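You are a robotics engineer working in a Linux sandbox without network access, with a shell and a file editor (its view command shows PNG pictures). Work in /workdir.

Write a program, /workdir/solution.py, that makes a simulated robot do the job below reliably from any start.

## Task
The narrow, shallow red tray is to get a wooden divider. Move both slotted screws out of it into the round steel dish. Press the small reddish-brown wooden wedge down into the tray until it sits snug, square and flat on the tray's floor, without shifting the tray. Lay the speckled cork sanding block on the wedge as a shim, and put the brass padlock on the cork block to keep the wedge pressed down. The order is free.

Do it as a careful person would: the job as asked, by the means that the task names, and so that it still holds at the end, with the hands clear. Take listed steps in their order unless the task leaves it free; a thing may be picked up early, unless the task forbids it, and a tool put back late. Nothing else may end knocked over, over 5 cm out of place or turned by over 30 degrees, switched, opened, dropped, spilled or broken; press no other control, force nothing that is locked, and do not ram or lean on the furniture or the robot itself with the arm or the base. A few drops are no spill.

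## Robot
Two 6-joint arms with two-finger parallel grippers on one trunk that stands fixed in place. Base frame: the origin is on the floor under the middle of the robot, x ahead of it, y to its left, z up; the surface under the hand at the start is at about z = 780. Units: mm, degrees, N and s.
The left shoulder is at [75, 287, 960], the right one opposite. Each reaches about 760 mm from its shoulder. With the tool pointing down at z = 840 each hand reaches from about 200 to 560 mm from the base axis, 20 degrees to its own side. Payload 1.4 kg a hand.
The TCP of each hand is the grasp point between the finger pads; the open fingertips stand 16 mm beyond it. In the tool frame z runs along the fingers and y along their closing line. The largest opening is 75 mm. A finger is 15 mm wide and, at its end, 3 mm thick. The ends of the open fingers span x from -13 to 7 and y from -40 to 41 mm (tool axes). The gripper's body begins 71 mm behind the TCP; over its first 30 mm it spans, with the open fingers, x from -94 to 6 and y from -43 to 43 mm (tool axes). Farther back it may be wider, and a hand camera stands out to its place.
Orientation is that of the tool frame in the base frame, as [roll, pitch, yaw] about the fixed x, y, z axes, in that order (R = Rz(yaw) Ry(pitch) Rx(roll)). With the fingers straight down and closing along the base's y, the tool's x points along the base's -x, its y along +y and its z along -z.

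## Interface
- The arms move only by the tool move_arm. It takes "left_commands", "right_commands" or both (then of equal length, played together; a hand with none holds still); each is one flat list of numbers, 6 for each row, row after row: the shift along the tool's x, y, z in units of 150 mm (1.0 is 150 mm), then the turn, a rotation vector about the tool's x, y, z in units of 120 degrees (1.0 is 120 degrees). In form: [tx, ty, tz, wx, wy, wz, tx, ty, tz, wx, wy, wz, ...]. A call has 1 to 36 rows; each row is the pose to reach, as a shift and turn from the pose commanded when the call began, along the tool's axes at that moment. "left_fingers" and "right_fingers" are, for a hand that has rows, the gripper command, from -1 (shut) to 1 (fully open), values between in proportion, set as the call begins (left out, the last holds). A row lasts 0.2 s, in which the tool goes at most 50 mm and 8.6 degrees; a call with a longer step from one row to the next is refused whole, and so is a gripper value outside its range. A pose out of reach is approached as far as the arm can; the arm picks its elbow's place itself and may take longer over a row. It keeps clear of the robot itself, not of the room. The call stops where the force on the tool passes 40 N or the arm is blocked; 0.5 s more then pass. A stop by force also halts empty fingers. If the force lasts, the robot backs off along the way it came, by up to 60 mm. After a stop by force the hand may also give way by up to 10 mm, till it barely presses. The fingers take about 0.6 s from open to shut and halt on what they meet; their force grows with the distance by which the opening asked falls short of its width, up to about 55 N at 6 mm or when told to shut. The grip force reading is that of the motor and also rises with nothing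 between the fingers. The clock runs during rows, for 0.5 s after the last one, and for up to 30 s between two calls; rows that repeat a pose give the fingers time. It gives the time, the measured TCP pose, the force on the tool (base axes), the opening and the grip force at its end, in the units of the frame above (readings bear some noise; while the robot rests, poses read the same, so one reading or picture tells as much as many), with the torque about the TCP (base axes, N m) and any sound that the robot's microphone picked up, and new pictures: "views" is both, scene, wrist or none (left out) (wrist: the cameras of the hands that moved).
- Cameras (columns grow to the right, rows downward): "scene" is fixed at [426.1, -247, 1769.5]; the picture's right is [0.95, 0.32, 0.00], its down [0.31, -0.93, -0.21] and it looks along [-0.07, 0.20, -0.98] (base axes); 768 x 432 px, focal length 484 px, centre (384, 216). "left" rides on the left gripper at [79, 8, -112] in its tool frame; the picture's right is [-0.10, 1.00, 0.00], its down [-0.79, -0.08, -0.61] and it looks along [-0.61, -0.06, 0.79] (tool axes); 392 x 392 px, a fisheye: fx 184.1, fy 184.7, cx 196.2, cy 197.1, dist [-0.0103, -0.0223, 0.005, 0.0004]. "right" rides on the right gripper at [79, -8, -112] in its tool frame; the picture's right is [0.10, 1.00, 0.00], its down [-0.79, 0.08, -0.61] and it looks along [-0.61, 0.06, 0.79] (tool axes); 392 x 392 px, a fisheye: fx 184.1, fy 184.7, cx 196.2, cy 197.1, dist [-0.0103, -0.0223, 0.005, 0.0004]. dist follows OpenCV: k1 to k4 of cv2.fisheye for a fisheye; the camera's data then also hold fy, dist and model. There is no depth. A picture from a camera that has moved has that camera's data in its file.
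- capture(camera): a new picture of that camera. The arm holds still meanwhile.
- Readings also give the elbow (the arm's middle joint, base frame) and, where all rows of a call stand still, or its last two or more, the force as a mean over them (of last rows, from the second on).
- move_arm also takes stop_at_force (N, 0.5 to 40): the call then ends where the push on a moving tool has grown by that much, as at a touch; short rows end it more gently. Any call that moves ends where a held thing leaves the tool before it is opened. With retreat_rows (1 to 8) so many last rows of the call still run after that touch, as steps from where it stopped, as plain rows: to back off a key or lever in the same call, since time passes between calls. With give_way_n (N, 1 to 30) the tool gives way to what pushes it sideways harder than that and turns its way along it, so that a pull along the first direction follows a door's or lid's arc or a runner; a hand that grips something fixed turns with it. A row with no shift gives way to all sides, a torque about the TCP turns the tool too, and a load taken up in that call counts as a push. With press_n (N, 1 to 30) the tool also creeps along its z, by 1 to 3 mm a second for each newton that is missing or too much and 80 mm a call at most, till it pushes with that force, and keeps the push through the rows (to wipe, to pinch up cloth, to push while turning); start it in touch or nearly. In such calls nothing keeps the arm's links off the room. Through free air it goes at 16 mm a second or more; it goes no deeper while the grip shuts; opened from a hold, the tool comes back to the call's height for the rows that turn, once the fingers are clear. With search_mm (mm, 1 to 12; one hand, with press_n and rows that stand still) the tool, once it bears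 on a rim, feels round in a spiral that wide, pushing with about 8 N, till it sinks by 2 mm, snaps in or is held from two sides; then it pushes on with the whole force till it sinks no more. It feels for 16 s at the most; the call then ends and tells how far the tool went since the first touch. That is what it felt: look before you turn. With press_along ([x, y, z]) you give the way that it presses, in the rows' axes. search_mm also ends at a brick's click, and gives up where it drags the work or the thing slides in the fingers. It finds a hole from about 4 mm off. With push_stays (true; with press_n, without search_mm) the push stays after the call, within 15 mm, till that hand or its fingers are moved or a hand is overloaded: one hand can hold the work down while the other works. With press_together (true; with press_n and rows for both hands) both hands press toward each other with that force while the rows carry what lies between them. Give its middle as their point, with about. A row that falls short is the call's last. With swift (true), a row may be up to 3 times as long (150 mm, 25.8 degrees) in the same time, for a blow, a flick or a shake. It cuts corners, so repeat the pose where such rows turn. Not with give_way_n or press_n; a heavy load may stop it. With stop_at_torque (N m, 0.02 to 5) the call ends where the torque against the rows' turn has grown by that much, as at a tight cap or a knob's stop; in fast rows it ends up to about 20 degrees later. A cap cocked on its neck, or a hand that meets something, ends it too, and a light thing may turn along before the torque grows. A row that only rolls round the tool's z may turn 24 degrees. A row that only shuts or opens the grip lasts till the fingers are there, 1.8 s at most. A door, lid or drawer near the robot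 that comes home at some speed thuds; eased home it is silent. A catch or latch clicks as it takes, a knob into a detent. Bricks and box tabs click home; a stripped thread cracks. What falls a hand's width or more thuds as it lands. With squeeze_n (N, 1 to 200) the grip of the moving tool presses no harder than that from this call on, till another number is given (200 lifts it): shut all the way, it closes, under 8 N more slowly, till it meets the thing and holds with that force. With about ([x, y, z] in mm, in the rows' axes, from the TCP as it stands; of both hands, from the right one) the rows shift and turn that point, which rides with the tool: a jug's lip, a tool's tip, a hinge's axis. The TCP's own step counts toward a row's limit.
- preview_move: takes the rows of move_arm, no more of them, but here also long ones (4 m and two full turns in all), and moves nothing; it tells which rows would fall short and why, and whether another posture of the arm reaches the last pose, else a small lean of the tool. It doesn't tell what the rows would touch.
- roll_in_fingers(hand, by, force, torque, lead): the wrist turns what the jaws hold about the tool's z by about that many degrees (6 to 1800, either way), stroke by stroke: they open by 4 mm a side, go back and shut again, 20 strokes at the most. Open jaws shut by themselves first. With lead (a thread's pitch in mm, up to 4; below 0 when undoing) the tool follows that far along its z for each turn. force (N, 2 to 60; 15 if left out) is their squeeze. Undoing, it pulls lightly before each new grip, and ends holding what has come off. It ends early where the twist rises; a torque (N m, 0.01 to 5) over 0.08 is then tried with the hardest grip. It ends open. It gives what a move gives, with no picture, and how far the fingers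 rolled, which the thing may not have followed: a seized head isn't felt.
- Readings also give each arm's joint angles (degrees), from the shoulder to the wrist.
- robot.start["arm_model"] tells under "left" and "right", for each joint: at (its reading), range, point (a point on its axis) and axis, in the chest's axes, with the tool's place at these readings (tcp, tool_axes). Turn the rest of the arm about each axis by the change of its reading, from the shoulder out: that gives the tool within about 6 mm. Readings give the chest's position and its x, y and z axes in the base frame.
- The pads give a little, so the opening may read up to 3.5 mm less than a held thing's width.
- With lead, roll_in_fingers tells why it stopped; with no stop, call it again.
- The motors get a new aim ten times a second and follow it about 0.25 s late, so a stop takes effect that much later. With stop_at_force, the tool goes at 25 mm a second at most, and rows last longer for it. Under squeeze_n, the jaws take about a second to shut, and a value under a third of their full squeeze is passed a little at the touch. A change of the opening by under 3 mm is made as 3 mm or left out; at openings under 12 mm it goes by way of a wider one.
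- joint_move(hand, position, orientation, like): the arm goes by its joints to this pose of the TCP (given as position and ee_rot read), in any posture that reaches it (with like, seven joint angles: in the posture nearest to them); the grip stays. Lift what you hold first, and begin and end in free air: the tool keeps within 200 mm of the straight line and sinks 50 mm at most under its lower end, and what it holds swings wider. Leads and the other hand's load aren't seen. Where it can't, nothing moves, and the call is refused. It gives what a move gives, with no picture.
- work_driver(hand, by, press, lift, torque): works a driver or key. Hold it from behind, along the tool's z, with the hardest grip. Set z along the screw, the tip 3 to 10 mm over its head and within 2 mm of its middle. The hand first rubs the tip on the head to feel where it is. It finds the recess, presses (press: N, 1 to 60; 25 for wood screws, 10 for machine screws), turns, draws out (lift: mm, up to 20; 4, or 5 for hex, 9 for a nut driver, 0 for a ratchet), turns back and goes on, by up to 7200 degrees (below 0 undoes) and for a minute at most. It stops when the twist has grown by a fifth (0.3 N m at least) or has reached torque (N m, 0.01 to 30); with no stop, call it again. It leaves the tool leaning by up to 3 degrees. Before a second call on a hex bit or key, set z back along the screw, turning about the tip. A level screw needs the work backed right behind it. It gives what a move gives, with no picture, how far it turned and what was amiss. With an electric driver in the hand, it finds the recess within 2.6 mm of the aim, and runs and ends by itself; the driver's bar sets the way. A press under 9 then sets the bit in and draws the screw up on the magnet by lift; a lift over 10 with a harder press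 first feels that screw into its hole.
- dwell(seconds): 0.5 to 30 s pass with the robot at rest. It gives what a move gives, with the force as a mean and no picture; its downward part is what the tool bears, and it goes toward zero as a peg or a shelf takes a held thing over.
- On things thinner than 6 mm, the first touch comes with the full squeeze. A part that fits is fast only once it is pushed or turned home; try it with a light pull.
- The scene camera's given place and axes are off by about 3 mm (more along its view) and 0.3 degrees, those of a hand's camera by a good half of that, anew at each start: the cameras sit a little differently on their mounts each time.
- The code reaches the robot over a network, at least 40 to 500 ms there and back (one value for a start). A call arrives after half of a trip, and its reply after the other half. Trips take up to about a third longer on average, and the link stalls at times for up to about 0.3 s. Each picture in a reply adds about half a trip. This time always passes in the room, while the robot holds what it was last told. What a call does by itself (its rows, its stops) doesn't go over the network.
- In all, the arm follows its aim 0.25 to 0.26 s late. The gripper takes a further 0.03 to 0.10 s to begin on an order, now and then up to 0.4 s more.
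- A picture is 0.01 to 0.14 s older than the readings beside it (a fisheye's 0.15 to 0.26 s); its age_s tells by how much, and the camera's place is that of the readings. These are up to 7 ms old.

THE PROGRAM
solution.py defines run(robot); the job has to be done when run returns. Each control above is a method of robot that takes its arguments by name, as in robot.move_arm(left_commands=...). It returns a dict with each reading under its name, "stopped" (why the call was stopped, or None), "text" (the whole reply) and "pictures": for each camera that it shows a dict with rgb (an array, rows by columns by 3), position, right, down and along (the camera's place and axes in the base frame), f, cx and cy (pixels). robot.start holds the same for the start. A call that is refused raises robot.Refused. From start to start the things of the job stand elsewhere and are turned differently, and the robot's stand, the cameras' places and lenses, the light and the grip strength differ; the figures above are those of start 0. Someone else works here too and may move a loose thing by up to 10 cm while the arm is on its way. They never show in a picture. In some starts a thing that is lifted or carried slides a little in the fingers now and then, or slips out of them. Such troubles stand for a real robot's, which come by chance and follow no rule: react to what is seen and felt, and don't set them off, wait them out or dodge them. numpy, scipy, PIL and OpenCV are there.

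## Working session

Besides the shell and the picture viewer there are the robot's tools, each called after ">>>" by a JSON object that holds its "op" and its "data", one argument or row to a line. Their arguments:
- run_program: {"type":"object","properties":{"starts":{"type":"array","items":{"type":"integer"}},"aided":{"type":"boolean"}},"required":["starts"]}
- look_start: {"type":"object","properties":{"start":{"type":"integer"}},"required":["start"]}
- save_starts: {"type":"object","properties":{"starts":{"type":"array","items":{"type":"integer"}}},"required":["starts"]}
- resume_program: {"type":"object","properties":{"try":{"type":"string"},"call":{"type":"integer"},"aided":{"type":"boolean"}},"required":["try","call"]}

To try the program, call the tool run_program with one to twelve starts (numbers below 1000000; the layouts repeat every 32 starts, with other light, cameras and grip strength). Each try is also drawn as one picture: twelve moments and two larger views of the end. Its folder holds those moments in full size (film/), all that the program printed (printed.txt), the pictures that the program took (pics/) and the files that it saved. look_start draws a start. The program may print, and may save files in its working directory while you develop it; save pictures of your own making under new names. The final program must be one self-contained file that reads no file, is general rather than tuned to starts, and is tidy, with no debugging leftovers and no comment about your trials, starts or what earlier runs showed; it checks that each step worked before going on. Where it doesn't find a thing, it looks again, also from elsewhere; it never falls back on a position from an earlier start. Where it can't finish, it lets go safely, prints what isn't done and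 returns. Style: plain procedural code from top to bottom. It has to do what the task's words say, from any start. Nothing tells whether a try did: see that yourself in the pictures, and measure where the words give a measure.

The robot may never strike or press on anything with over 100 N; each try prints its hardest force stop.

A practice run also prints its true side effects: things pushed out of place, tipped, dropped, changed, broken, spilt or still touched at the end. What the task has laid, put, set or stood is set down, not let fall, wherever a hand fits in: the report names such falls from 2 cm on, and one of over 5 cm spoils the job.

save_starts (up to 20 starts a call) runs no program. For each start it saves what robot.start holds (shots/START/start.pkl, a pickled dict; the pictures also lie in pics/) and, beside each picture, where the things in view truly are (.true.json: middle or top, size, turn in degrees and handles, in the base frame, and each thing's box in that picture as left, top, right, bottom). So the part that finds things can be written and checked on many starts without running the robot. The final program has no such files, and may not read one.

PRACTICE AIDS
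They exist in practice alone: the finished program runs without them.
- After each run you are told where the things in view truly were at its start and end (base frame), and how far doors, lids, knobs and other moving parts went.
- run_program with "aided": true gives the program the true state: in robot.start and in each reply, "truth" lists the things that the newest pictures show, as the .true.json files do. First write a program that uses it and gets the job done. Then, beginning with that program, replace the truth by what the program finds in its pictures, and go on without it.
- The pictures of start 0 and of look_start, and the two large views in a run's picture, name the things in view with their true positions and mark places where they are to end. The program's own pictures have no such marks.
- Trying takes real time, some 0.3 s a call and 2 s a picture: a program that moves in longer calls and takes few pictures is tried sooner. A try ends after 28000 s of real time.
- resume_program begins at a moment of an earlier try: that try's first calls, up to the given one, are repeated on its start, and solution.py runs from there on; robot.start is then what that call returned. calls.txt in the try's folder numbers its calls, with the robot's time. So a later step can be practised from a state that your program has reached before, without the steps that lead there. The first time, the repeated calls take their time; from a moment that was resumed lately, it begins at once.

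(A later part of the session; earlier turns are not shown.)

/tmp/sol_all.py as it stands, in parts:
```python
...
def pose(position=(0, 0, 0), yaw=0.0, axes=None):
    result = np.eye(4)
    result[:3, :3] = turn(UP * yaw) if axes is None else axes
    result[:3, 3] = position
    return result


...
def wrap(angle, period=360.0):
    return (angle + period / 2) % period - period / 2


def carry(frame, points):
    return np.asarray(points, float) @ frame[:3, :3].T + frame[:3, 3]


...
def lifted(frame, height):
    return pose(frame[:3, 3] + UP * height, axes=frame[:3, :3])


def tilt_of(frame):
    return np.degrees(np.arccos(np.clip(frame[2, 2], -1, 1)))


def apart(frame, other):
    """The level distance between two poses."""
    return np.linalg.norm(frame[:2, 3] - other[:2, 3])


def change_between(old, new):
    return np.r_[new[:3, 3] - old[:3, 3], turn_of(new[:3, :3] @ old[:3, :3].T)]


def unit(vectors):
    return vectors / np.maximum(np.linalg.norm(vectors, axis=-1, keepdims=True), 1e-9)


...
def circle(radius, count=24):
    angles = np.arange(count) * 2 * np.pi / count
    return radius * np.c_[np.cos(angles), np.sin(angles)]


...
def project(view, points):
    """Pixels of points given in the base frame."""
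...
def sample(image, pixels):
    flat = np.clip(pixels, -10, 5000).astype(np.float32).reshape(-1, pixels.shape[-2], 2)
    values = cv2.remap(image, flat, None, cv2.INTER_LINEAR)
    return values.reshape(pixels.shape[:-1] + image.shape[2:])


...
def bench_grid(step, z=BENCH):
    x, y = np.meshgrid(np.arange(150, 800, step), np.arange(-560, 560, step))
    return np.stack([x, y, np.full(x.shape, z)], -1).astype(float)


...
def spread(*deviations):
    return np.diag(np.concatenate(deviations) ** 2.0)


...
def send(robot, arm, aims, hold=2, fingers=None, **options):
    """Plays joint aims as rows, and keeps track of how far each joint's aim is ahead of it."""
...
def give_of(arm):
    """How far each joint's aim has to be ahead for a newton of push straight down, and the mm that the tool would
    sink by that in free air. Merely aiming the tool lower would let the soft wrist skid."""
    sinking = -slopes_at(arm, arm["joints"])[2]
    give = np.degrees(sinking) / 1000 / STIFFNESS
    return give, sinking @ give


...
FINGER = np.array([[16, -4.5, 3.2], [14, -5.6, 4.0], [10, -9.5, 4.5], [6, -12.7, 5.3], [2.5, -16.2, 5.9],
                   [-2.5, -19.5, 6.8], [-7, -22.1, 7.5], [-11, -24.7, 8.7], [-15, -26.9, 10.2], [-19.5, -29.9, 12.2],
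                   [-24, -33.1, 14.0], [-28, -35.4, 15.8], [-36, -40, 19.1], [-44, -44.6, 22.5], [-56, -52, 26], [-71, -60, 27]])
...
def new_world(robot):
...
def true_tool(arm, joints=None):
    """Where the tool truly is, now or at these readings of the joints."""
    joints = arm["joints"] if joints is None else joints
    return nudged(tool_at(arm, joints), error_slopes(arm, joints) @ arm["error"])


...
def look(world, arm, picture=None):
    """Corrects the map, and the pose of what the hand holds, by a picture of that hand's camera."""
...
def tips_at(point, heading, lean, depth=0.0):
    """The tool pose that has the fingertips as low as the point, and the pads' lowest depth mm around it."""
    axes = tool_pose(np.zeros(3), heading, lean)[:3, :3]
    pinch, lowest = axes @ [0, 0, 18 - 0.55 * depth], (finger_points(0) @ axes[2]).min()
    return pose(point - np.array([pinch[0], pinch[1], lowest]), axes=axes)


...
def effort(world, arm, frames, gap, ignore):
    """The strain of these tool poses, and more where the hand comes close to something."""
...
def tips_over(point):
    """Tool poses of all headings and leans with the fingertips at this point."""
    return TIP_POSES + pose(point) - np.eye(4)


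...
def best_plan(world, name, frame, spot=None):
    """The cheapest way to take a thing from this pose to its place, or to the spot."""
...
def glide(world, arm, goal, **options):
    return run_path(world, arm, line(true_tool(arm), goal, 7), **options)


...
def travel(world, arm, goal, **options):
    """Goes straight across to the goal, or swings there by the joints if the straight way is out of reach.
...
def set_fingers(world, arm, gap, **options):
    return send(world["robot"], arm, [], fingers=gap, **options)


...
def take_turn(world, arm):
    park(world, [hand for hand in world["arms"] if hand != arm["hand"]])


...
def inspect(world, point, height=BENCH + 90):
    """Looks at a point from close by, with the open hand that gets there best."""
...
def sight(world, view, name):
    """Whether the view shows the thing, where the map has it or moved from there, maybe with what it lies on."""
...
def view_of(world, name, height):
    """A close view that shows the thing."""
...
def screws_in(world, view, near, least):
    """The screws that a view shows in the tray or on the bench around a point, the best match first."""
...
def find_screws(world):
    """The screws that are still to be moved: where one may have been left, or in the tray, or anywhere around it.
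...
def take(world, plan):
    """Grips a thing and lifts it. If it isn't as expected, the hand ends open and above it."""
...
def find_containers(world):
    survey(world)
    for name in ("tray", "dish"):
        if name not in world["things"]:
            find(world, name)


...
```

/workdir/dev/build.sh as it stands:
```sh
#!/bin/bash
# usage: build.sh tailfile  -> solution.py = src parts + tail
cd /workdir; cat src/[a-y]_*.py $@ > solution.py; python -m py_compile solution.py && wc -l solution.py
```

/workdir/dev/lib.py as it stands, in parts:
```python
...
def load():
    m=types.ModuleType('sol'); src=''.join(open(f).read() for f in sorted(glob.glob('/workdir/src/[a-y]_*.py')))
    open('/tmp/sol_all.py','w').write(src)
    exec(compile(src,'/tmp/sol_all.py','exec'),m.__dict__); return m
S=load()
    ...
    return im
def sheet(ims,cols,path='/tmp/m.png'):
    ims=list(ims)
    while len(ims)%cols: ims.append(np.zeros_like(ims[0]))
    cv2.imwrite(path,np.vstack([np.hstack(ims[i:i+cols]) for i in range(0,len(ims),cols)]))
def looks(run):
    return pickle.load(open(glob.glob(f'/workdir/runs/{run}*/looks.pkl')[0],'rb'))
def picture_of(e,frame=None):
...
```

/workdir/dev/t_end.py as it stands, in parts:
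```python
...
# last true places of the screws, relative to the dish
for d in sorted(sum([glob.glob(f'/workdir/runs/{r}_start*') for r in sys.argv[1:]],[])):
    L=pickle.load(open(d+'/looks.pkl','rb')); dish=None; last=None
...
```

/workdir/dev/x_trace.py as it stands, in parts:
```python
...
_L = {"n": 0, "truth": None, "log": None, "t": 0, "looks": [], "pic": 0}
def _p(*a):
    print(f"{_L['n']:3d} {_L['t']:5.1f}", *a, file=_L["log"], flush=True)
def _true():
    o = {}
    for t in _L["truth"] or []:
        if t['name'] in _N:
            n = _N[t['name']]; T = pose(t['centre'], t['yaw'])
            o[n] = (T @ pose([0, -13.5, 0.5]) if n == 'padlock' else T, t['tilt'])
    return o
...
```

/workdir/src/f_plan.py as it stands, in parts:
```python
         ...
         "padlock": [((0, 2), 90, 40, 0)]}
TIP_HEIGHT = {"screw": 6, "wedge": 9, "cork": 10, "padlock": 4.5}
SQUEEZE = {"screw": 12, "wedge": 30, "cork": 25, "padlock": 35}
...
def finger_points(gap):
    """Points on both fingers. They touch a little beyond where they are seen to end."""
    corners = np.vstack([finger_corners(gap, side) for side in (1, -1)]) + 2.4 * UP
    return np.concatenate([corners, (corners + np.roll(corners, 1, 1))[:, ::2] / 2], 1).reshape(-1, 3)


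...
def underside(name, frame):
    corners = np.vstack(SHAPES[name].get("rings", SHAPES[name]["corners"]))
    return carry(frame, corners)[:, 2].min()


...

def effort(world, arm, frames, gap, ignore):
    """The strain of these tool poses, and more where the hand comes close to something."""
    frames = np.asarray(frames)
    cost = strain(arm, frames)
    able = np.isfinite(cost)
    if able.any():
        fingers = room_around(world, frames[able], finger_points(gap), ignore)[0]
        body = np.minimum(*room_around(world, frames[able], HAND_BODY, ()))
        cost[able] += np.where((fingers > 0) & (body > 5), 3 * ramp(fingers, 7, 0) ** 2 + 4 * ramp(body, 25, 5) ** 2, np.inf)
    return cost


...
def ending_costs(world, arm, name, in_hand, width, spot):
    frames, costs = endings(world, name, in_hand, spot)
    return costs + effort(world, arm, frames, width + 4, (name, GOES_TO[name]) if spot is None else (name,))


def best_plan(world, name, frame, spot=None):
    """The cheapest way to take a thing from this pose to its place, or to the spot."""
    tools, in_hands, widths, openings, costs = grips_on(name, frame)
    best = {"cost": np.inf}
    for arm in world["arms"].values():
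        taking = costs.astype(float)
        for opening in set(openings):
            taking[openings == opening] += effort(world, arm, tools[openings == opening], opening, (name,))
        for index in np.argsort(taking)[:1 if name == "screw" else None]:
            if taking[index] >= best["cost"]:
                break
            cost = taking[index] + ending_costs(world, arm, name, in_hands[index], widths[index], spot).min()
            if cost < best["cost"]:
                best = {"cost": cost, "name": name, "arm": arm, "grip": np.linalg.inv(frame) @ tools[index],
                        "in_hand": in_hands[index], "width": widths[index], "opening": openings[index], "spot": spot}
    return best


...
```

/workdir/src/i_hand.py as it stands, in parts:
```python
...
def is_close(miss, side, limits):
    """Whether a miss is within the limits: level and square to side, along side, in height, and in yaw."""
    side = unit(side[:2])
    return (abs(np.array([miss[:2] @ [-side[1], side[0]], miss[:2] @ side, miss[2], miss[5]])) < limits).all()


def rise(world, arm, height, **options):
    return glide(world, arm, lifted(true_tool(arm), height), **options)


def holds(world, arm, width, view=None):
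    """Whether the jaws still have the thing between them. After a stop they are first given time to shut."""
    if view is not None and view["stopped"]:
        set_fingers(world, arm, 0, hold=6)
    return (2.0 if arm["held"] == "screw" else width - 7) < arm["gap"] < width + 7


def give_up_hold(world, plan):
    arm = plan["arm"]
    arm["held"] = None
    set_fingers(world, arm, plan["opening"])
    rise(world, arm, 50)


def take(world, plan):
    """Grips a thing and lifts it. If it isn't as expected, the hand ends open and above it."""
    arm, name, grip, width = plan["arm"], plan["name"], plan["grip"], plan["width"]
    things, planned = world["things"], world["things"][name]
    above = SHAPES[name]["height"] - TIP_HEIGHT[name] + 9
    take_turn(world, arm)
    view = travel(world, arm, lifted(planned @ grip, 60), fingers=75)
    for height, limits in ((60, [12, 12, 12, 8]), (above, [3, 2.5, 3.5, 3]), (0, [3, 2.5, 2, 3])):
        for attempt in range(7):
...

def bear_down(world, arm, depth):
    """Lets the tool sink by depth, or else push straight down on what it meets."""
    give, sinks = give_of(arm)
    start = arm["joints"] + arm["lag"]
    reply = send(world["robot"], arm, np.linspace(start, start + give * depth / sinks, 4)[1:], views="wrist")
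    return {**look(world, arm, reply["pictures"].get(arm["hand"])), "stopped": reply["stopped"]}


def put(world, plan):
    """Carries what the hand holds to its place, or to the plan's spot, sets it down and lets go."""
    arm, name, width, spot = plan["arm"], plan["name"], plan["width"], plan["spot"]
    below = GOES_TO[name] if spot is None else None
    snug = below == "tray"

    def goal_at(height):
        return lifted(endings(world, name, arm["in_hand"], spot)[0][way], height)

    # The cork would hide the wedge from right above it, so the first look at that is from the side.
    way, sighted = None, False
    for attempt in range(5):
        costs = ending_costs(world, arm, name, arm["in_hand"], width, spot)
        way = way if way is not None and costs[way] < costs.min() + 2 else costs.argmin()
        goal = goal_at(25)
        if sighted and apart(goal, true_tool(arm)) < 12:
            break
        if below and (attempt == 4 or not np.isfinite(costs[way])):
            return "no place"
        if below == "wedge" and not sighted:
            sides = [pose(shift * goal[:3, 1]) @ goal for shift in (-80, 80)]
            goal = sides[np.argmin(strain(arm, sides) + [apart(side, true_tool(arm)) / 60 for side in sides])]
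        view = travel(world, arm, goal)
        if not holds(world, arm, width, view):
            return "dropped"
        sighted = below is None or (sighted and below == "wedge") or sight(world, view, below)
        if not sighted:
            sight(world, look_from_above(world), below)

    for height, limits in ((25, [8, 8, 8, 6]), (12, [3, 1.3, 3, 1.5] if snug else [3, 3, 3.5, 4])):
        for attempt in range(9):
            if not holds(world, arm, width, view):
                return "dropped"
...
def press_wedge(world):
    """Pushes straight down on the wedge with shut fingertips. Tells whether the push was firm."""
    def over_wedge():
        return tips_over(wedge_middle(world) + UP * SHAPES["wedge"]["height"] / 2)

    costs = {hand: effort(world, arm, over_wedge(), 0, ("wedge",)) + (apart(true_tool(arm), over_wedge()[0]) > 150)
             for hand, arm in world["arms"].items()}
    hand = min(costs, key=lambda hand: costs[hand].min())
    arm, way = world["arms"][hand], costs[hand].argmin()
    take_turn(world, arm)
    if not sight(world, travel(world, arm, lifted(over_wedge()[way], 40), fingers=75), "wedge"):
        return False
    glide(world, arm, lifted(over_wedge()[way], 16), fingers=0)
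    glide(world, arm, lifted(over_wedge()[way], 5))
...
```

```bash
cd /workdir; cat > dev/x_pinch2.py <<'EOF'

def _pinch_run(robot):
    world = new_world(robot)
    find_containers(world)
    rng = np.random.default_rng(int(abs(world["arms"]["left"]["mount"][0, 3]) * 1e4))
    grid = bench_grid(10); spots = []
    bare = sample(world["overview"]["like"]["bench"], project(world["overview"], grid)) > 0.5
    bare = cv2.medianBlur(bare.astype(np.uint8), 3)
    room = 10 * cv2.distanceTransform(np.pad(bare, 1), cv2.DIST_L2, 5)[1:-1, 1:-1]
    ok = (grid[..., 0] > 370) & (grid[..., 0] < 480) & (abs(grid[..., 1]) < 400)
    home = grid[ok][room[ok].argmax()]; _p("HOME", home, room[ok].max())
    def drop_at_home(arm):
        F = tips_over(home + UP * 9); c = effort(world, arm, F, 10, ("screw",)) + rng.uniform(0, 5, len(F))
        travel(world, arm, lifted(F[c.argmin()], 5)); glide(world, arm, F[c.argmin()])
        set_fingers(world, arm, arm["gap"] + 11); arm["held"] = None
    fresh = 0
    for i in range(34):
        screws = [T for T in screws_in(world, inspect(world, home), home, 0.8) if T[2, 3] < BENCH + 7 and apart(T, pose(home)) < 90] if i else []
        if not screws:
            if fresh == 2: break
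            fresh += 1
            T = [T for T in find_screws(world)][0]
            world["things"]["screw"] = T
            plan = best_plan(world, "screw", T, pose(home + UP * 6.5))
            if take(world, plan) == "held": drop_at_home(plan["arm"])
            world["things"].pop("screw", None)
            continue
        T = world["things"]["screw"] = screws[0]
        standing = abs(T[2, 2]) > .7
        point = T[:3, 3] if standing else carry(T, [0, 0, 5.5])
        best = None
        for _ in range(300):
            heading, lean = rng.uniform(-180, 180), rng.choice([10, 18, 24, 24, 30, 30, 35, 35, 39])
            G = tips_at([*point[:2], BENCH + (1.5 if T[2, 2] < .7 else 6)], heading, lean, 7)
            for arm in world["arms"].values():
                if effort(world, arm, [G], 24, ("screw",))[0] < 7 and (best is None or apart(true_tool(arm), G) < 200): best = arm
            if best: break
        if not best: _p("NOPLAN"); break
        side = G[:3, 1]; fwd = np.cross(side, UP)
        dx, dz = rng.uniform(-3, 4), rng.uniform(-2.5, 1)
        SQUEEZE["screw"] = sq = int(rng.choice([6, 12]))
        plan = dict(name="screw", arm=best, grip=np.linalg.inv(T) @ pose(dx * fwd + dz * UP) @ G, in_hand=np.linalg.inv(G) @ T, width=10, opening=24, spot=None)
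        out = take(world, plan)
        arm = best; gap = arm["gap"]
        if "origin" in plan:
            m = _L["grip_at"][:3, 3] - (plan["origin"] @ np.linalg.inv(T) @ G)[:3, 3]
            ax = np.degrees(np.arccos(np.clip(unit(T[:2, 2]) @ fwd[:2], -1, 1))) if not standing else -1
            _p("PINCH", f"{T[2,2]:.1f} {180-tilt_of(G):.0f} {m@fwd:.1f} {m@side:.1f} {m[2]:.1f} {sq} {ax:.0f} {_L['grip_gap']} {gap} {out}")
        if out == "held": drop_at_home(arm)
        world["things"].pop("screw", None); world["other screws"] = []
_run = _pinch_run
_trace = trace
def trace(world, kind, **d):
    if kind == "grip": _L["grip_at"] = true_tool(d["arm"]); _L["grip_gap"] = d["arm"]["gap"]
    _trace(world, kind, **d)
EOF
dev/build.sh dev/x_trace.py dev/x_pinch2.py
```

```text
1762 solution.py
```

>>> {"op": "run_program", "data": {
  "starts": [46,3,8,21],
  "aided": true
}}

```text
start 46: the program ran to its end; ended at 611 s after 192 calls; force stops 0; side effects: none; picture: runs/020_start46/film.png
truly, at the start (base frame, mm): slotted screw middle [521.0, -143.0, 791.0], turned 45.0 degrees; steel dish middle [535.0, 37.0, 790.0], turned 95.0 degrees; slotted screw middle [553.0, -112.0, 791.0], turned 45.0 degrees; wood offcut middle [352.0, -197.0, 789.0], turned -4.0 degrees; screw tray top [535.0, -129.0, 784.0], turned 45.0 degrees; sanding block middle [383.0, -312.0, 795.0], turned -59.0 degrees; padlock middle [325.0, 34.0, 787.0], turned 28.0 degrees; stay nut middle [518.0, 25.0, 788.0], turned 120.0 degrees; stay nut middle [533.0, 58.0, 788.0], turned 95.0 degrees; red screw tray middle [535.0, -129.0, 786.0], turned 45.0 degrees; stay nut middle [554.0, 28.0, 788.0], turned 145.0 degrees; middle bench drawer middle [440.0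, 10.0, 650.0], slid to 0.0 (shut 0.0, open 328.0); hardwood block middle [640.0, -435.0, 805.0], turned -177.0 degrees
truly, at the end (base frame, mm): slotted screw middle [413.0, 189.0, 784.0], turned -50.0 degrees; steel dish middle [535.0, 37.0, 790.0], turned 95.0 degrees; slotted screw middle [410.0, 198.0, 783.0], turned -24.0 degrees; wood offcut middle [352.0, -197.0, 789.0], turned -4.0 degrees; screw tray top [535.0, -129.0, 784.0], turned 45.0 degrees; sanding block middle [383.0, -312.0, 795.0], turned -59.0 degrees; padlock middle [325.0, 34.0, 787.0], turned 28.0 degrees; stay nut middle [533.0, 58.0, 788.0], turned 95.0 degrees; stay nut middle [518.0, 25.0, 788.0], turned 120.0 degrees; stay nut middle [554.0, 28.0, 788.0], turned 145.0 degrees; near latch rod of the blue locker door middle [662.0, 212.0, 793.0], slid to 0.0 (shut 0.0, open 16.0); middle bench drawer middle [440.0, 10.0, 650.0], slid to 0.0 (shut 0.0, open 328.0); red screw tray middle [535.0, -129.0, 786.0], turned 45.0 degrees; left bench drawer middle [441.0, 503.0, 650.0], slid to 0.0 (shut 0.0, open 328.0); right bench drawer middle [440.0, -484.0, 650.0], slid to 0.0 (shut 0.0, open 328.0); blue locker door middle [800.0, 285.0, 795.0], turned -90.0 degrees
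truly, parts that move: middle bench drawer slides from 0 (shut) to 328 (open) mm: 0 at the start, 0 to 0 on the way, 0 at the end; left bench drawer slides from 0 (shut) to 328 (open) mm: 0 at the start, 0 to 0 on the way, 0 at the end; right bench drawer slides from 0 (shut) to 328 (open) mm: 0 at the start, 0 to 0 on the way, 0 at the end; near latch rod of the blue locker door slides from 0 (shut) to 16 (open) mm: 0 at the start, 0 to 0 on the way, 0 at the end; latch spindle of the blue locker door turns from 0 (shut) to 60 (open) degrees: 0 at the start, 0 to 0 on the way, 0 at the end
calls 192 t 610.8

start 3: the program ran to its end; ended at 74 s after 20 calls; force stops 0; side effects: none; picture: runs/020_start3/film.png
truly, at the start (base frame, mm): slotted screw middle [507.0, -127.0, 791.0], turned 17.0 degrees; steel dish middle [479.0, 55.0, 790.0], turned -174.0 degrees; slotted screw middle [550.0, -114.0, 791.0], turned 17.0 degrees; wood offcut middle [314.0, -205.0, 789.0], turned 88.0 degrees; screw tray top [526.0, -121.0, 784.0], turned 17.0 degrees; sanding block middle [418.0, -268.0, 795.0], turned 35.0 degrees; padlock middle [363.0, -24.0, 787.0], turned -142.0 degrees; stay nut middle [458.0, 53.0, 788.0], turned -174.0 degrees; stay nut middle [492.0, 38.0, 788.0], turned -149.0 degrees; stay nut middle [487.0, 74.0, 788.0], turned -124.0 degrees; red screw tray middle [526.0, -121.0, 786.0], turned 17.0 degrees; middle bench drawer middle [440.0, 10.0, 650.0], slid to 0.0 (shut 0.0, open 328.0); hardwood block middle [640.0, -435.0, 805.0], turned -177.0 degrees; right bench drawer middle [440.0, -484.0, 650.0], slid to 0.0 (shut 0.0, open 328.0)
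truly, at the end (base frame, mm): slotted screw middle [419.0, 251.0, 784.0], turned 52.0 degrees; steel dish middle [479.0, 55.0, 790.0], turned -174.0 degrees; slotted screw middle [552.0, -122.0, 787.0], turned 4.0 degrees; wood offcut middle [314.0, -205.0, 789.0], turned 88.0 degrees; screw tray top [529.0, -121.0, 784.0], turned 17.0 degrees; sanding block middle [418.0, -268.0, 795.0], turned 35.0 degrees; padlock middle [363.0, -24.0, 787.0], turned -142.0 degrees; red screw tray middle [529.0, -121.0, 786.0], turned 17.0 degrees; stay nut middle [492.0, 38.0, 788.0], turned -149.0 degrees; stay nut middle [458.0, 53.0, 788.0], turned -174.0 degrees; stay nut middle [487.0, 74.0, 788.0], turned -124.0 degrees; middle bench drawer middle [440.0, 10.0, 650.0], slid to 0.0 (shut 0.0, open 328.0); hardwood block middle [640.0, -435.0, 805.0], turned -177.0 degrees; key plate middle [760.0, -395.0, 782.0], turned -168.0 degrees; near latch rod of the blue locker door middle [662.0, 212.0, 793.0], slid to 0.0 (shut 0.0, open 16.0); left bench drawer middle [441.0, 503.0, 650.0], slid to 0.0 (shut 0.0, open 328.0)
truly, parts that move: middle bench drawer slides from 0 (shut) to 328 (open) mm: 0 at the start, 0 to 0 on the way, 0 at the end; right bench drawer slides from 0 (shut) to 328 (open) mm: 0 at the start, 0 to 0 on the way, 0 at the end; left bench drawer slides from 0 (shut) to 328 (open) mm: 0 at the start, 0 to 0 on the way, 0 at the end; near latch rod of the blue locker door slides from 0 (shut) to 16 (open) mm: 0 at the start, 0 to 0 on the way, 0 at the end; latch spindle of the blue locker door turns from 0 (shut) to 60 (open) degrees: 0 at the start, 0 to 0 on the way, 0 at the end
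Traceback (most recent call last):
  File "solution.py", line 1705, in run
    try: _run(_Robot(robot))
         ~~~~^^^^^^^^^^^^^^^
  File "solution.py", line 1732, in _pinch_run
    if take(world, plan) == "held": drop_at_home(plan["arm"])
       ~~~~^^^^^^^^^^^^^
  File "solution.py", line 1391, in take
    arm, name, grip, width = plan["arm"], plan["name"], plan["grip"], plan["width"]
                             ~~~~^^^^^^^
KeyError: 'arm'

calls 20 t 73.8

start 8: the program ran to its end; ended at 356 s after 114 calls; force stops 0; side effects: none; picture: runs/020_start8/film.png
truly, at the start (base frame, mm): slotted screw middle [530.0, -170.0, 791.0], turned -136.0 degrees; steel dish middle [501.0, 62.0, 790.0], turned 5.0 degrees; slotted screw middle [498.0, -202.0, 791.0], turned -136.0 degrees; wood offcut middle [396.0, -67.0, 789.0], turned -102.0 degrees; screw tray top [516.0, -184.0, 784.0], turned -136.0 degrees; sanding block middle [490.0, -325.0, 795.0], turned -20.0 degrees; padlock middle [391.0, 93.0, 787.0], turned 139.0 degrees; red screw tray middle [516.0, -184.0, 786.0], turned -136.0 degrees; stay nut middle [492.0, 43.0, 788.0], turned 55.0 degrees; stay nut middle [489.0, 79.0, 788.0], turned 30.0 degrees; stay nut middle [522.0, 64.0, 788.0], turned 5.0 degrees; middle bench drawer middle [440.0, 10.0, 650.0], slid to 0.0 (shut 0.0, open 328.0); hardwood block middle [640.0, -435.0, 805.0], turned -177.0 degrees; right bench drawer middle [440.0, -484.0, 650.0], slid to 0.0 (shut 0.0, open 328.0)
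truly, at the end (base frame, mm): slotted screw middle [414.0, 250.0, 783.0], turned -49.0 degrees; steel dish middle [501.0, 62.0, 790.0], turned 5.0 degrees; slotted screw middle [402.0, 397.0, 783.0], turned 150.0 degrees; wood offcut middle [396.0, -67.0, 789.0], turned -102.0 degrees; screw tray top [516.0, -184.0, 784.0], turned -136.0 degrees; sanding block middle [490.0, -325.0, 795.0], turned -20.0 degrees; padlock middle [391.0, 93.0, 787.0], turned 139.0 degrees; stay nut middle [489.0, 79.0, 788.0], turned 30.0 degrees; stay nut middle [492.0, 43.0, 788.0], turned 55.0 degrees; stay nut middle [522.0, 64.0, 788.0], turned 5.0 degrees; near latch rod of the blue locker door middle [662.0, 212.0, 793.0], slid to 0.0 (shut 0.0, open 16.0); left bench drawer middle [441.0, 503.0, 650.0], slid to 0.0 (shut 0.0, open 328.0); middle bench drawer middle [440.0, 10.0, 650.0], slid to 0.0 (shut 0.0, open 328.0); right bench drawer middle [440.0, -484.0, 650.0], slid to 0.0 (shut 0.0, open 328.0); red screw tray middle [516.0, -184.0, 786.0], turned -136.0 degrees; hardwood block middle [640.0, -435.0, 805.0], turned -177.0 degrees
truly, parts that move: middle bench drawer slides from 0 (shut) to 328 (open) mm: 0 at the start, 0 to 0 on the way, 0 at the end; right bench drawer slides from 0 (shut) to 328 (open) mm: 0 at the start, 0 to 0 on the way, 0 at the end; left bench drawer slides from 0 (shut) to 328 (open) mm: 0 at the start, 0 to 0 on the way, 0 at the end; near latch rod of the blue locker door slides from 0 (shut) to 16 (open) mm: 0 at the start, 0 to 0 on the way, 0 at the end; latch spindle of the blue locker door turns from 0 (shut) to 60 (open) degrees: 0 at the start, 0 to 0 on the way, 0 at the end
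calls 114 t 356.2

start 21: the program ran to its end; ended at 156 s after 43 calls; force stops 0; side effects: none; picture: runs/020_start21/film.png
truly, at the start (base frame, mm): slotted screw middle [595.0, -34.0, 791.0], turned 157.0 degrees; steel dish middle [541.0, 126.0, 790.0], turned 173.0 degrees; slotted screw middle [554.0, -16.0, 791.0], turned 157.0 degrees; wood offcut middle [418.0, -83.0, 789.0], turned -178.0 degrees; screw tray top [577.0, -26.0, 784.0], turned 157.0 degrees; sanding block middle [435.0, -175.0, 795.0], turned -159.0 degrees; padlock middle [424.0, 0.0, 787.0], turned 36.0 degrees; stay nut middle [520.0, 128.0, 788.0], turned 173.0 degrees; stay nut middle [549.0, 106.0, 788.0], turned -162.0 degrees; stay nut middle [554.0, 143.0, 788.0], turned -137.0 degrees; red screw tray middle [577.0, -26.0, 786.0], turned 157.0 degrees; middle bench drawer middle [490.0, 110.0, 650.0], slid to 0.0 (shut 0.0, open 328.0)
truly, at the end (base frame, mm): slotted screw middle [447.0, 349.0, 783.0], turned 73.0 degrees; steel dish middle [541.0, 126.0, 790.0], turned 173.0 degrees; slotted screw middle [501.0, 371.0, 783.0], turned 176.0 degrees; wood offcut middle [418.0, -83.0, 789.0], turned -178.0 degrees; screw tray top [577.0, -26.0, 784.0], turned 157.0 degrees; sanding block middle [435.0, -175.0, 795.0], turned -159.0 degrees; padlock middle [424.0, 0.0, 787.0], turned 36.0 degrees; stay nut middle [554.0, 143.0, 788.0], turned -137.0 degrees; stay nut middle [520.0, 128.0, 788.0], turned 173.0 degrees; stay nut middle [549.0, 106.0, 788.0], turned -162.0 degrees; near latch rod of the blue locker door middle [712.0, 312.0, 793.0], slid to 0.0 (shut 0.0, open 16.0); middle bench drawer middle [490.0, 110.0, 650.0], slid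 to 0.0 (shut 0.0, open 328.0); left bench drawer middle [491.0, 603.0, 650.0], slid to 0.0 (shut 0.0, open 328.0); red screw tray middle [577.0, -26.0, 786.0], turned 157.0 degrees; blue locker door middle [850.0, 385.0, 795.0], turned -90.0 degrees; right bench drawer middle [490.0, -384.0, 650.0], slid to 0.0 (shut 0.0, open 328.0)
truly, parts that move: middle bench drawer slides from 0 (shut) to 328 (open) mm: 0 at the start, 0 to 0 on the way, 0 at the end; left bench drawer slides from 0 (shut) to 328 (open) mm: 0 at the start, 0 to 0 on the way, 0 at the end; right bench drawer slides from 0 (shut) to 328 (open) mm: 0 at the start, 0 to 0 on the way, 0 at the end; near latch rod of the blue locker door slides from 0 (shut) to 16 (open) mm: 0 at the start, 0 to 0 on the way, 0 at the end; latch spindle of the blue locker door turns from 0 (shut) to 60 (open) degrees: 0 at the start, 0 to 0 on the way, 0 at the end
calls 43 t 155.9
```

```bash
cd /workdir/runs; for d in 020_*; do echo $d; grep -h "HOME\|NOPLAN\|Error" $d/log.txt; done; cat 020_*/log.txt | grep PINCH | awk '$4<0.7 && $4>-0.7 {print $10, "lean", $5, "dx", $6, "dy", $7, "dz", $8, "sq", $9, $11, $12, $13}' | sort -n; echo; cat 020_*/log.txt | grep PINCH | awk '$4>0.7 || $4<-0.7 {print $4, "lean", $5, "dx", $6, "dy", $7, "dz", $8, "sq", $9, $11, $12, $13}' | sort -n
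```

```text
020_start21
  3  10.5 HOME [460. 320. 780.] 130.0
020_start3
  3  10.7 HOME [420. 250. 780.] 133.93799
KeyError: 'arm'
020_start46
  3  10.6 HOME [410. 200. 780.] 130.0
020_start8
  3  10.4 HOME [410. 260. 780.] 130.0
15 lean 30 dx -3.2 dy -0.6 dz -0.2 sq 12 3.8 3.8 held
41 lean 39 dx 0.0 dy 1.8 dz 0.8 sq 12 0.0 24.1 dropped
44 lean 30 dx 2.4 dy -0.4 dz 1.2 sq 12 0.0 24.1 dropped
51 lean 30 dx 3.1 dy 2.1 dz 2.6 sq 6 0.0 24.1 dropped
70 lean 24 dx 5.2 dy 1.9 dz 1.5 sq 12 1.0 23.8 dropped
81 lean 30 dx 4.3 dy -0.9 dz 2.6 sq 6 0.0 24.1 dropped
81 lean 35 dx 0.1 dy -0.1 dz 0.3 sq 12 12.5 12.5 held
91 lean 18 dx -1.0 dy 0.4 dz 5.5 sq 12 10.6 24.1 dropped
94 lean 10 dx 0.7 dy 1.3 dz 1.6 sq 6 12.5 12.5 held
94 lean 18 dx -1.1 dy -4.6 dz 3.0 sq 12 0.0 24.1 dropped
102 lean 35 dx 5.1 dy 1.5 dz 2.4 sq 12 0.0 24.1 dropped
114 lean 39 dx 4.1 dy 0.7 dz -0.5 sq 12 0.2 24.1 dropped
133 lean 35 dx -0.9 dy -0.1 dz 1.1 sq 6 0.0 24.1 dropped
143 lean 30 dx 2.9 dy 2.6 dz 1.4 sq 6 14.2 14.2 held
148 lean 35 dx 0.2 dy -3.4 dz 2.0 sq 6 3.6 3.6 held
158 lean 18 dx 0.6 dy -1.0 dz -0.5 sq 12 3.6 3.6 held

-1.0 lean 10 dx 1.2 dy -0.5 dz 1.7 sq 12 3.5 3.5 held
-1.0 lean 18 dx -1.1 dy 0.5 dz 0.1 sq 6 3.8 3.8 held
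-1.0 lean 24 dx -0.9 dy 0.6 dz 1.0 sq 6 3.8 3.8 held
-1.0 lean 24 dx 0.4 dy 1.6 dz 0.3 sq 12 3.8 3.8 held
-1.0 lean 30 dx 3.5 dy 0.8 dz -2.6 sq 12 0.0 24.0 dropped
-1.0 lean 30 dx 4.0 dy 1.3 dz 0.2 sq 12 3.5 3.5 held
-1.0 lean 35 dx 0.1 dy 0.6 dz -1.2 sq 12 3.8 3.8 held
-1.0 lean 35 dx 1.5 dy 0.6 dz -0.7 sq 6 9.0 9.0 held
```

```bash
cd /workdir/dev; cat > t_pad.py <<'EOF'
from lib import *
import re
# where the screw's head sat in the tool frame at each closing (from the program's own estimate), and the outcome
im=np.full((900,1300,3),255,np.uint8)
def px(x,z,o): return (int(o+330-x*22),int(60+(z-0)*30))
for o in (0,650):
    P=np.array([px(b,z+2.4,o) for z,b,t in S.FINGER[:6]]+[px(5,z+2.4,o) for z,b,t in S.FINGER[:6][::-1]]); cv2.polylines(im,[P],True,(0,0,0))
    for z in range(0,24,2): cv2.putText(im,str(z),px(14,z,o),0,.4,(0,0,0))
    for x in range(-12,14,2): cv2.putText(im,str(x),px(x,26,o),0,.4,(0,0,0))
for d in sum([glob.glob(f'/workdir/runs/{r}_start*') for r in sys.argv[1:]],[]):
    try: L=pickle.load(open(d+'/looks.pkl','rb'))
    except Exception: continue
    for line in open(d+'/log.txt'):
        m=re.match(r'\s*(\d+)\s+\S+\s+GRIP gap (\S+)',line)
        if not m: continue
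        n,gap=int(m[1]),float(m[2]); e=[e for e in L if e['n']<n][-1]
        if 'screw' not in e['things']: continue
        T=e['things']['screw']; 
        if S.apart(T,e['tool'])>25: continue
        nxt=[q for q in L if q['n']>n]
        ok=gap>2 and nxt and nxt[0]['gap']>2
        loc=S.carry(np.linalg.inv(e['things']['tray']),T[:3,3]); intray=abs(loc[0])<62 and abs(loc[1])<32
        if intray and abs(loc[1])>19: continue
        h=S.carry(np.linalg.inv(e['tool'])@T,[0,0,6.2])
        o=0 if T[2,2]>.7 else 650
        if T[2,2]<-.7: continue
        col=(0,0,255) if not ok else (0,150,0) if gap>7 else (255,100,0)
        cv2.circle(im,px(h[0],h[2],o),5,col,-1 if intray else 1)
        if not ok or o: cv2.putText(im,f"{180-S.tilt_of(e['tool']):.0f}",px(h[0]-.3,h[2],o),0,.35,col)
cv2.imwrite('/tmp/m.png',im)
EOF
python t_pad.py 013 014 016 017 018 019 020
```

```text
(no output)
```

View /tmp/m.png

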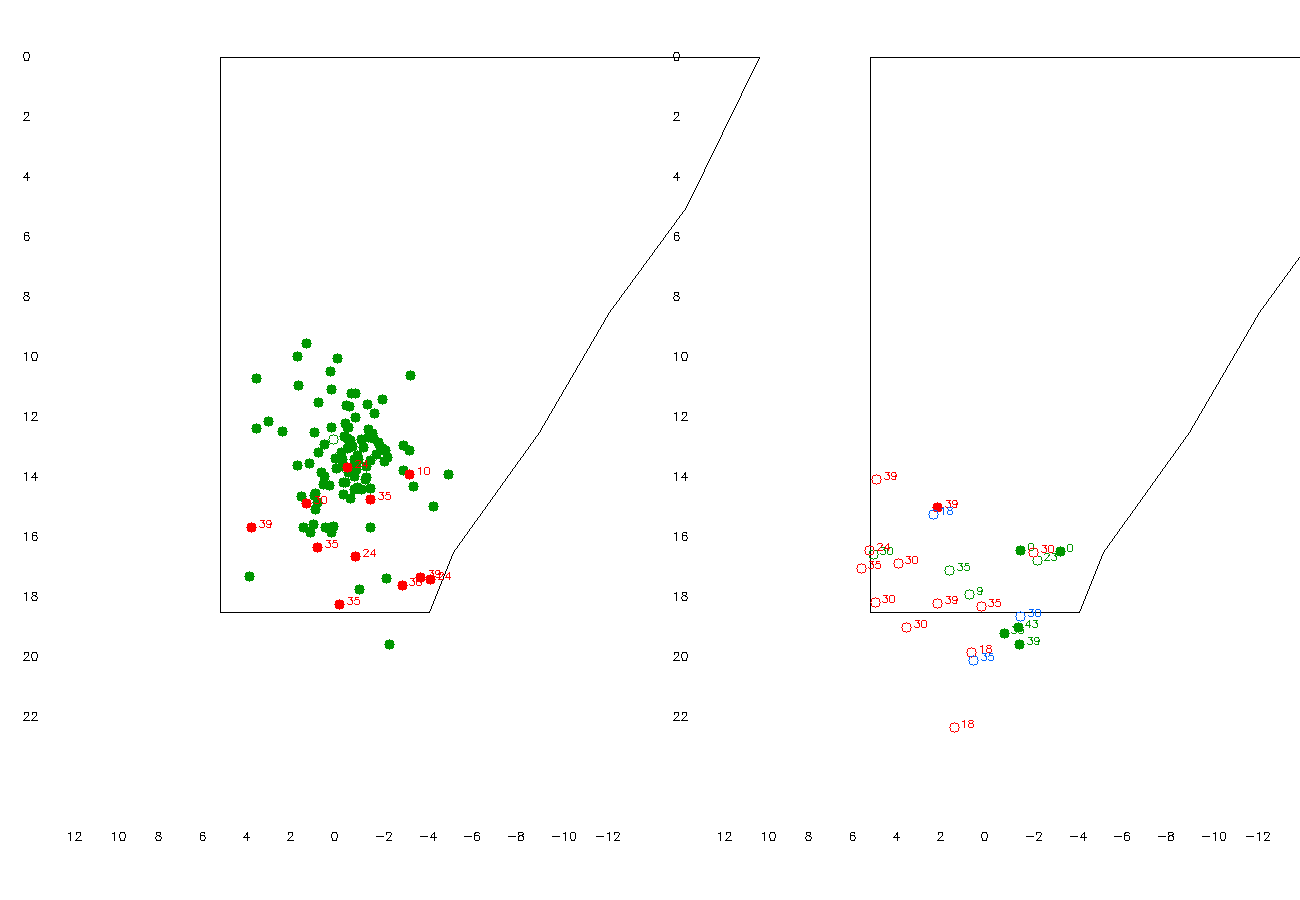

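```bash
cd /workdir/dev; cat > t_touch.py <<'EOF'
from lib import *
import re
for d in sum([sorted(glob.glob(f'/workdir/runs/{r}_start*')) for r in sys.argv[1:]],[]):
    try: L=pickle.load(open(d+'/looks.pkl','rb'))
    except Exception: continue
    out=[]
    for line in open(d+'/log.txt'):
        m=re.match(r'\s*(\d+)\s+\S+\s+PRESS (5|11) \[(.*?)\] lean (\d+) \[(.*?)\]',line)
        if m:
            n=int(m[1]); p=np.array(m[3].split(),float); l=np.radians(float(m[4])); e=[e for e in L if e['n']<n][-1]
            out.append(f"{p[2]-18.4*np.cos(l)-5*np.sin(l)-e['things']['wedge'][2,3]-9:5.1f} ({float(m[5].split()[2]):3.0f}N)")
    if out: print(d[-11:],e['hand'][0],'lean',m and m[4] or int(np.degrees(l)+.5),*out[:2],'wedge z',e['things']['wedge'][2,3].round(1),'mount',e['mount'][:3,3])
EOF
python t_touch.py 016 017 018
```

```text
016_start12 r lean 23  -1.4 (  6N)  -4.1 ( 12N) wedge z 791.8 mount [  79.82   -6.58 -113.63]
016_start14 r lean 17  -1.3 (  4N)  -2.4 ( 11N) wedge z 792.5 mount [  78.43   -7.17 -110.1 ]
016_start16 l lean 17  -1.1 (  4N)  -2.4 ( 10N) wedge z 792.2 mount [  79.67    7.69 -110.06]
016_start20 r lean 17  -0.0 (  4N)  -1.4 ( 11N) wedge z 792.3 mount [  80.99   -9.12 -113.2 ]
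016_start21 l lean 37  -1.6 (  5N)  -4.0 ( 11N) wedge z 792.1 mount [  80.06    5.73 -113.94]
016_start22 r lean 23  -0.0 (  5N)  -1.0 ( 11N) wedge z 791.6 mount [  77.68   -7.12 -110.29]
/016_start3 r lean 16  -2.6 (  4N)  -4.4 ( 10N) wedge z 792.8 mount [  79.69   -7.52 -112.92]
017_start23 r lean 23  -1.0 (  5N)  -2.4 ( 10N) wedge z 791.9 mount [  81.05   -7.5  -115.13]
017_start24 l lean 37  -1.6 (  5N)  -4.0 ( 11N) wedge z 792.9 mount [  77.79    7.16 -111.82]
017_start25 r lean 37  -1.3 (  5N)  -3.6 ( 10N) wedge z 792.0 mount [  76.84   -8.   -112.22]
017_start27 r lean 8  -2.9 (  4N)  -4.9 (  9N) wedge z 792.3 mount [  77.34   -7.26 -112.4 ]
017_start28 r lean 23  -0.7 (  5N)  -2.1 ( 11N) wedge z 792.4 mount [  78.47   -6.85 -112.26]
017_start29 r lean 17  -1.4 (  4N)  -2.9 ( 10N) wedge z 792.4 mount [  79.63   -6.46 -111.66]
017_start30 r lean 17  -1.3 (  6N)  -2.9 ( 10N) wedge z 792.4 mount [  81.84   -7.57 -114.38]
017_start31 r lean 28  -1.7 (  5N)  -3.7 ( 11N) wedge z 792.1 mount [  78.85   -8.   -112.47]
018_start35 r lean 16  -2.7 (  5N)  -4.5 ( 10N) wedge z 792.2 mount [  78.76   -9.95 -112.22]
018_start55 r lean 22  -1.3 (  6N)  -2.7 ( 11N) wedge z 792.2 mount [  79.2    -9.47 -110.82]
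018_start61 r lean 17  -1.7 (  5N)  -3.1 ( 11N) wedge z 792.5 mount [  79.24   -6.57 -111.82]
```

```bash
cd /workdir; cp -r src /tmp/src_018; python - <<'EOF'
import re
p='src/i_hand.py'; s=open(p).read()
old=s[s.index('def take(world, plan):'):s.index('def put(world, plan):')]
new='''def bear_down(world, arm, depth):
    """Lets the tool sink by depth, or else push straight down on what it meets."""
    give, sinks = give_of(arm)
    start = arm["joints"] + arm["lag"]
    reply = send(world["robot"], arm, np.linspace(start, start + give * depth / sinks, 4)[1:], views="wrist")
    return {**look(world, arm, reply["pictures"].get(arm["hand"])), "stopped": reply["stopped"]}


def reach_for(world, plan):
    """Brings the open fingers around a thing in stages, looking at each. Tells what went amiss, if anything."""
    arm, name, things = plan["arm"], plan["name"], world["things"]
    planned, above = things[name], SHAPES[name]["height"] - TIP_HEIGHT[name] + 9
    view = travel(world, arm, lifted(planned @ plan["grip"], 60), fingers=75)
    for height, limits in ((60, [12, 12, 12, 8]), (above, [3, 2.5, 3.5, 3]), (0, [3, 2.5, 2, 3])):
        pinching = name == "screw" and height == 0
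        for attempt in range(8):
            if view["stopped"] or not (pinching or sight(world, view, name)):
                return "lost"
            if apart(things[name], planned) > (25 if height == 60 else 7) or abs(change_between(planned, things[name])[5]) > 15:
                return "moved"
            goal = lifted(things[name] @ plan["grip"], height)
            miss = change_between(goal, true_tool(arm))
            trace(world, "miss", what=f"take {name} {height:.0f}", miss=miss, goal=goal, arm=arm)
            if is_close(miss, goal[:3, 1], np.multiply(limits, 1 + 0.15 * attempt)):
                break
            if attempt == 7:
                return "missed"
            view = glide(world, arm, goal, fingers=plan["opening"])
        planned = things[name]
    for _ in range(2 * pinching):
        if true_tool(arm)[2, 3] > goal[2, 3] + 0.6:
            bear_down(world, arm, true_tool(arm)[2, 3] - goal[2, 3])
            trace(world, "miss", what="sunk", miss=change_between(goal, true_tool(arm)), goal=goal, arm=arm)
    return None


def take(world, plan):
    """Grips a thing and lifts it. If that fails, the hand ends open and above it."""
    arm, name, width = plan["arm"], plan["name"], plan["width"]
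    take_turn(world, arm)
    amiss = reach_for(world, plan)
    if amiss:
        rise(world, arm, max(10, BENCH + 90 - true_tool(arm)[2, 3]))
        return amiss
    set_fingers(world, arm, 0, squeeze_n=SQUEEZE[name])
    plan["origin"] = world["things"].pop(name)
    goal = plan["origin"] @ plan["grip"]
    offset = (goal[:3, 3] - true_tool(arm)[:3, 3]) @ goal[:3, :3] * [1, 0, 1]
    arm.update(held=name, in_hand=pose(offset) @ plan["in_hand"], slack=spread([1.5, 1.5, 1.5, 2, 2, 4]))
    trace(world, "grip", arm=arm)
    if holds(world, arm, width) and holds(world, arm, width, rise(world, arm, 20)):
        return "held"
    give_up_hold(world, plan)
    return "dropped"


'''
s=s.replace(old,new); open(p,'w').write(s)
p='src/f_plan.py'; s=open(p).read()
s=s.replace('TIP_HEIGHT = {"screw": 6,','TIP_HEIGHT = {"screw": 3.5,')
s=s.replace('''def effort(world, arm, frames, gap, ignore):
    """The strain of these tool poses, and more where the hand comes close to something."""''','''def effort(world, arm, frames, gaps, ignore):
    """The strain of these tool poses, and more where the hand, at any of these openings, comes close to something."""''')
s=s.replace('finger_points(gap), ignore)[0]','np.vstack([finger_points(gap) for gap in gaps]), ignore)[0]')
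s=s.replace('effort(world, arm, frames, width + 4,','effort(world, arm, frames, [width + 4],')
s=s.replace('''        for opening in set(openings):
            taking[openings == opening] += effort(world, arm, tools[openings == opening], opening, (name,))''','''        for width, opening in set(zip(widths, openings)):
            alike = (widths == width) & (openings == opening)
            taking[alike] += effort(world, arm, tools[alike], np.linspace(width - 2, opening, 3), (name,))''')
open(p,'w').write(s)
p='src/i_hand.py'; s=open(p).read()
s=s.replace('effort(world, arm, over_wedge(), 0, ("wedge",))','effort(world, arm, over_wedge(), [0], ("wedge",))'); open(p,'w').write(s)
EOF
cat > dev/x_pinch2.py <<'EOF'

def _pinch_run(robot):
    world = new_world(robot)
    find_containers(world)
    rng = np.random.default_rng(int(abs(world["arms"]["left"]["mount"][0, 3]) * 1e4))
    def drop_at_home(arm, along):
        F = tips_over(carry(world["things"]["tray"], [along, 0, 9])); c = effort(world, arm, F, [10], ("screw",)) + rng.uniform(0, 6, len(F))
        travel(world, arm, F[c.argmin()])
        set_fingers(world, arm, arm["gap"] + 11); arm["held"] = None
    for i in range(26):
        view = view_of(world, "tray", BENCH + 90); tray = world["things"]["tray"]
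        screws = [T for T in screws_in(world, view, tray[:3, 3], 0.78)]
        screws.sort(key=lambda T: abs(T[2, 2]))
        best = None
        for T in screws:
            world["things"]["screw"] = T; world["other screws"] = [o for o in screws if o is not T]
            lying = abs(T[2, 2]) < .7; floor = underside("screw", T)
            point = carry(T, [0, 0, 6]) if lying else T[:3, 3]
            axis = np.degrees(np.arctan2(T[1, 2], T[0, 2]))
            for k in range(400):
                heading, lean = rng.uniform(-180, 180), rng.choice([10, 18, 24, 30, 35, 39])
                if lying and k < 150 and i % 3 and abs(wrap(heading - axis, 180)) > 30: continue
                G = tips_at([*point[:2], floor + (0.5 if lying else 3.5)], heading, lean, 9.5 if not lying else 7)
                opening = 20 if k < 300 else 16
                for arm in world["arms"].values():
                    if effort(world, arm, [lifted(G, 1.2)], [8, 14, opening], ("screw",))[0] < 9 + k / 60 and (best is None or apart(true_tool(arm), G) < 200): best = arm
                if best: break
            if best: break
        if not best: _p("NOPLAN"); break
        side = G[:3, 1]; fwd = np.cross(side, UP)
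        dx, dz = (rng.uniform(-3, 2), rng.uniform(-1, 0.7)) if lying else (0, 0)
        SQUEEZE["screw"] = sq = int(rng.choice([5, 12]))
        plan = dict(name="screw", arm=best, grip=np.linalg.inv(T) @ pose(dx * fwd + dz * UP) @ G, in_hand=np.linalg.inv(G) @ T, width=10, opening=opening, spot=None)
        before = _true().get("tray")
        out = take(world, plan)
        arm = best; gap = arm["gap"]
        if "origin" in plan:
            m = _L["grip_at"][:3, 3] - (plan["origin"] @ np.linalg.inv(T) @ G)[:3, 3]
            ax = np.degrees(np.arccos(np.clip(unit(T[:2, 2]) @ fwd[:2], -1, 1))) if lying else -1
            after = _true().get("tray")
            _p("PINCH", f"{T[2,2]:.1f} {180-tilt_of(G):.0f} {m@fwd:.1f} {m@side:.1f} {m[2]:.1f} {sq} {ax:.0f} {_L['grip_gap']} {gap} {out}", f"{apart(before[0], after[0]):.0f}" if before and after else "?")
        if out == "held": drop_at_home(arm, np.clip(carry(np.linalg.inv(tray), T[:3, 3])[0], -25, 25))
        world["things"].pop("screw", None); world["other screws"] = []
_run = _pinch_run
_trace = trace
def trace(world, kind, **d):
    if kind == "grip": _L["grip_at"] = true_tool(d["arm"]); _L["grip_gap"] = d["arm"]["gap"]
    _trace(world, kind, **d)
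EOF
cat > dev/pin <<'EOF'
#!/bin/bash
cd /workdir/runs; for d in $1_*; do grep -H "NOPLAN\|Error" $d/log.txt; done; for d in $1_*; do grep PINCH $d/log.txt | sed "s/^/${d##*start} /"; done > /tmp/pin; awk '$5<0.7 && $5>-0.7 {print $11, "l"$6, "x"$7, "y"$8, "z"$9, "sq"$10, $12, $13, $14, "t"$15, $1"@"$2}' /tmp/pin | sort -n; echo; awk '$5>0.7 || $5<-0.7 {print $5, $14, "sq"$10, "t"$15}' /tmp/pin | sort | uniq -c
EOF
chmod +x dev/pin; dev/build.sh dev/x_trace.py dev/x_pinch2.py
```

```text
1771 solution.py
```

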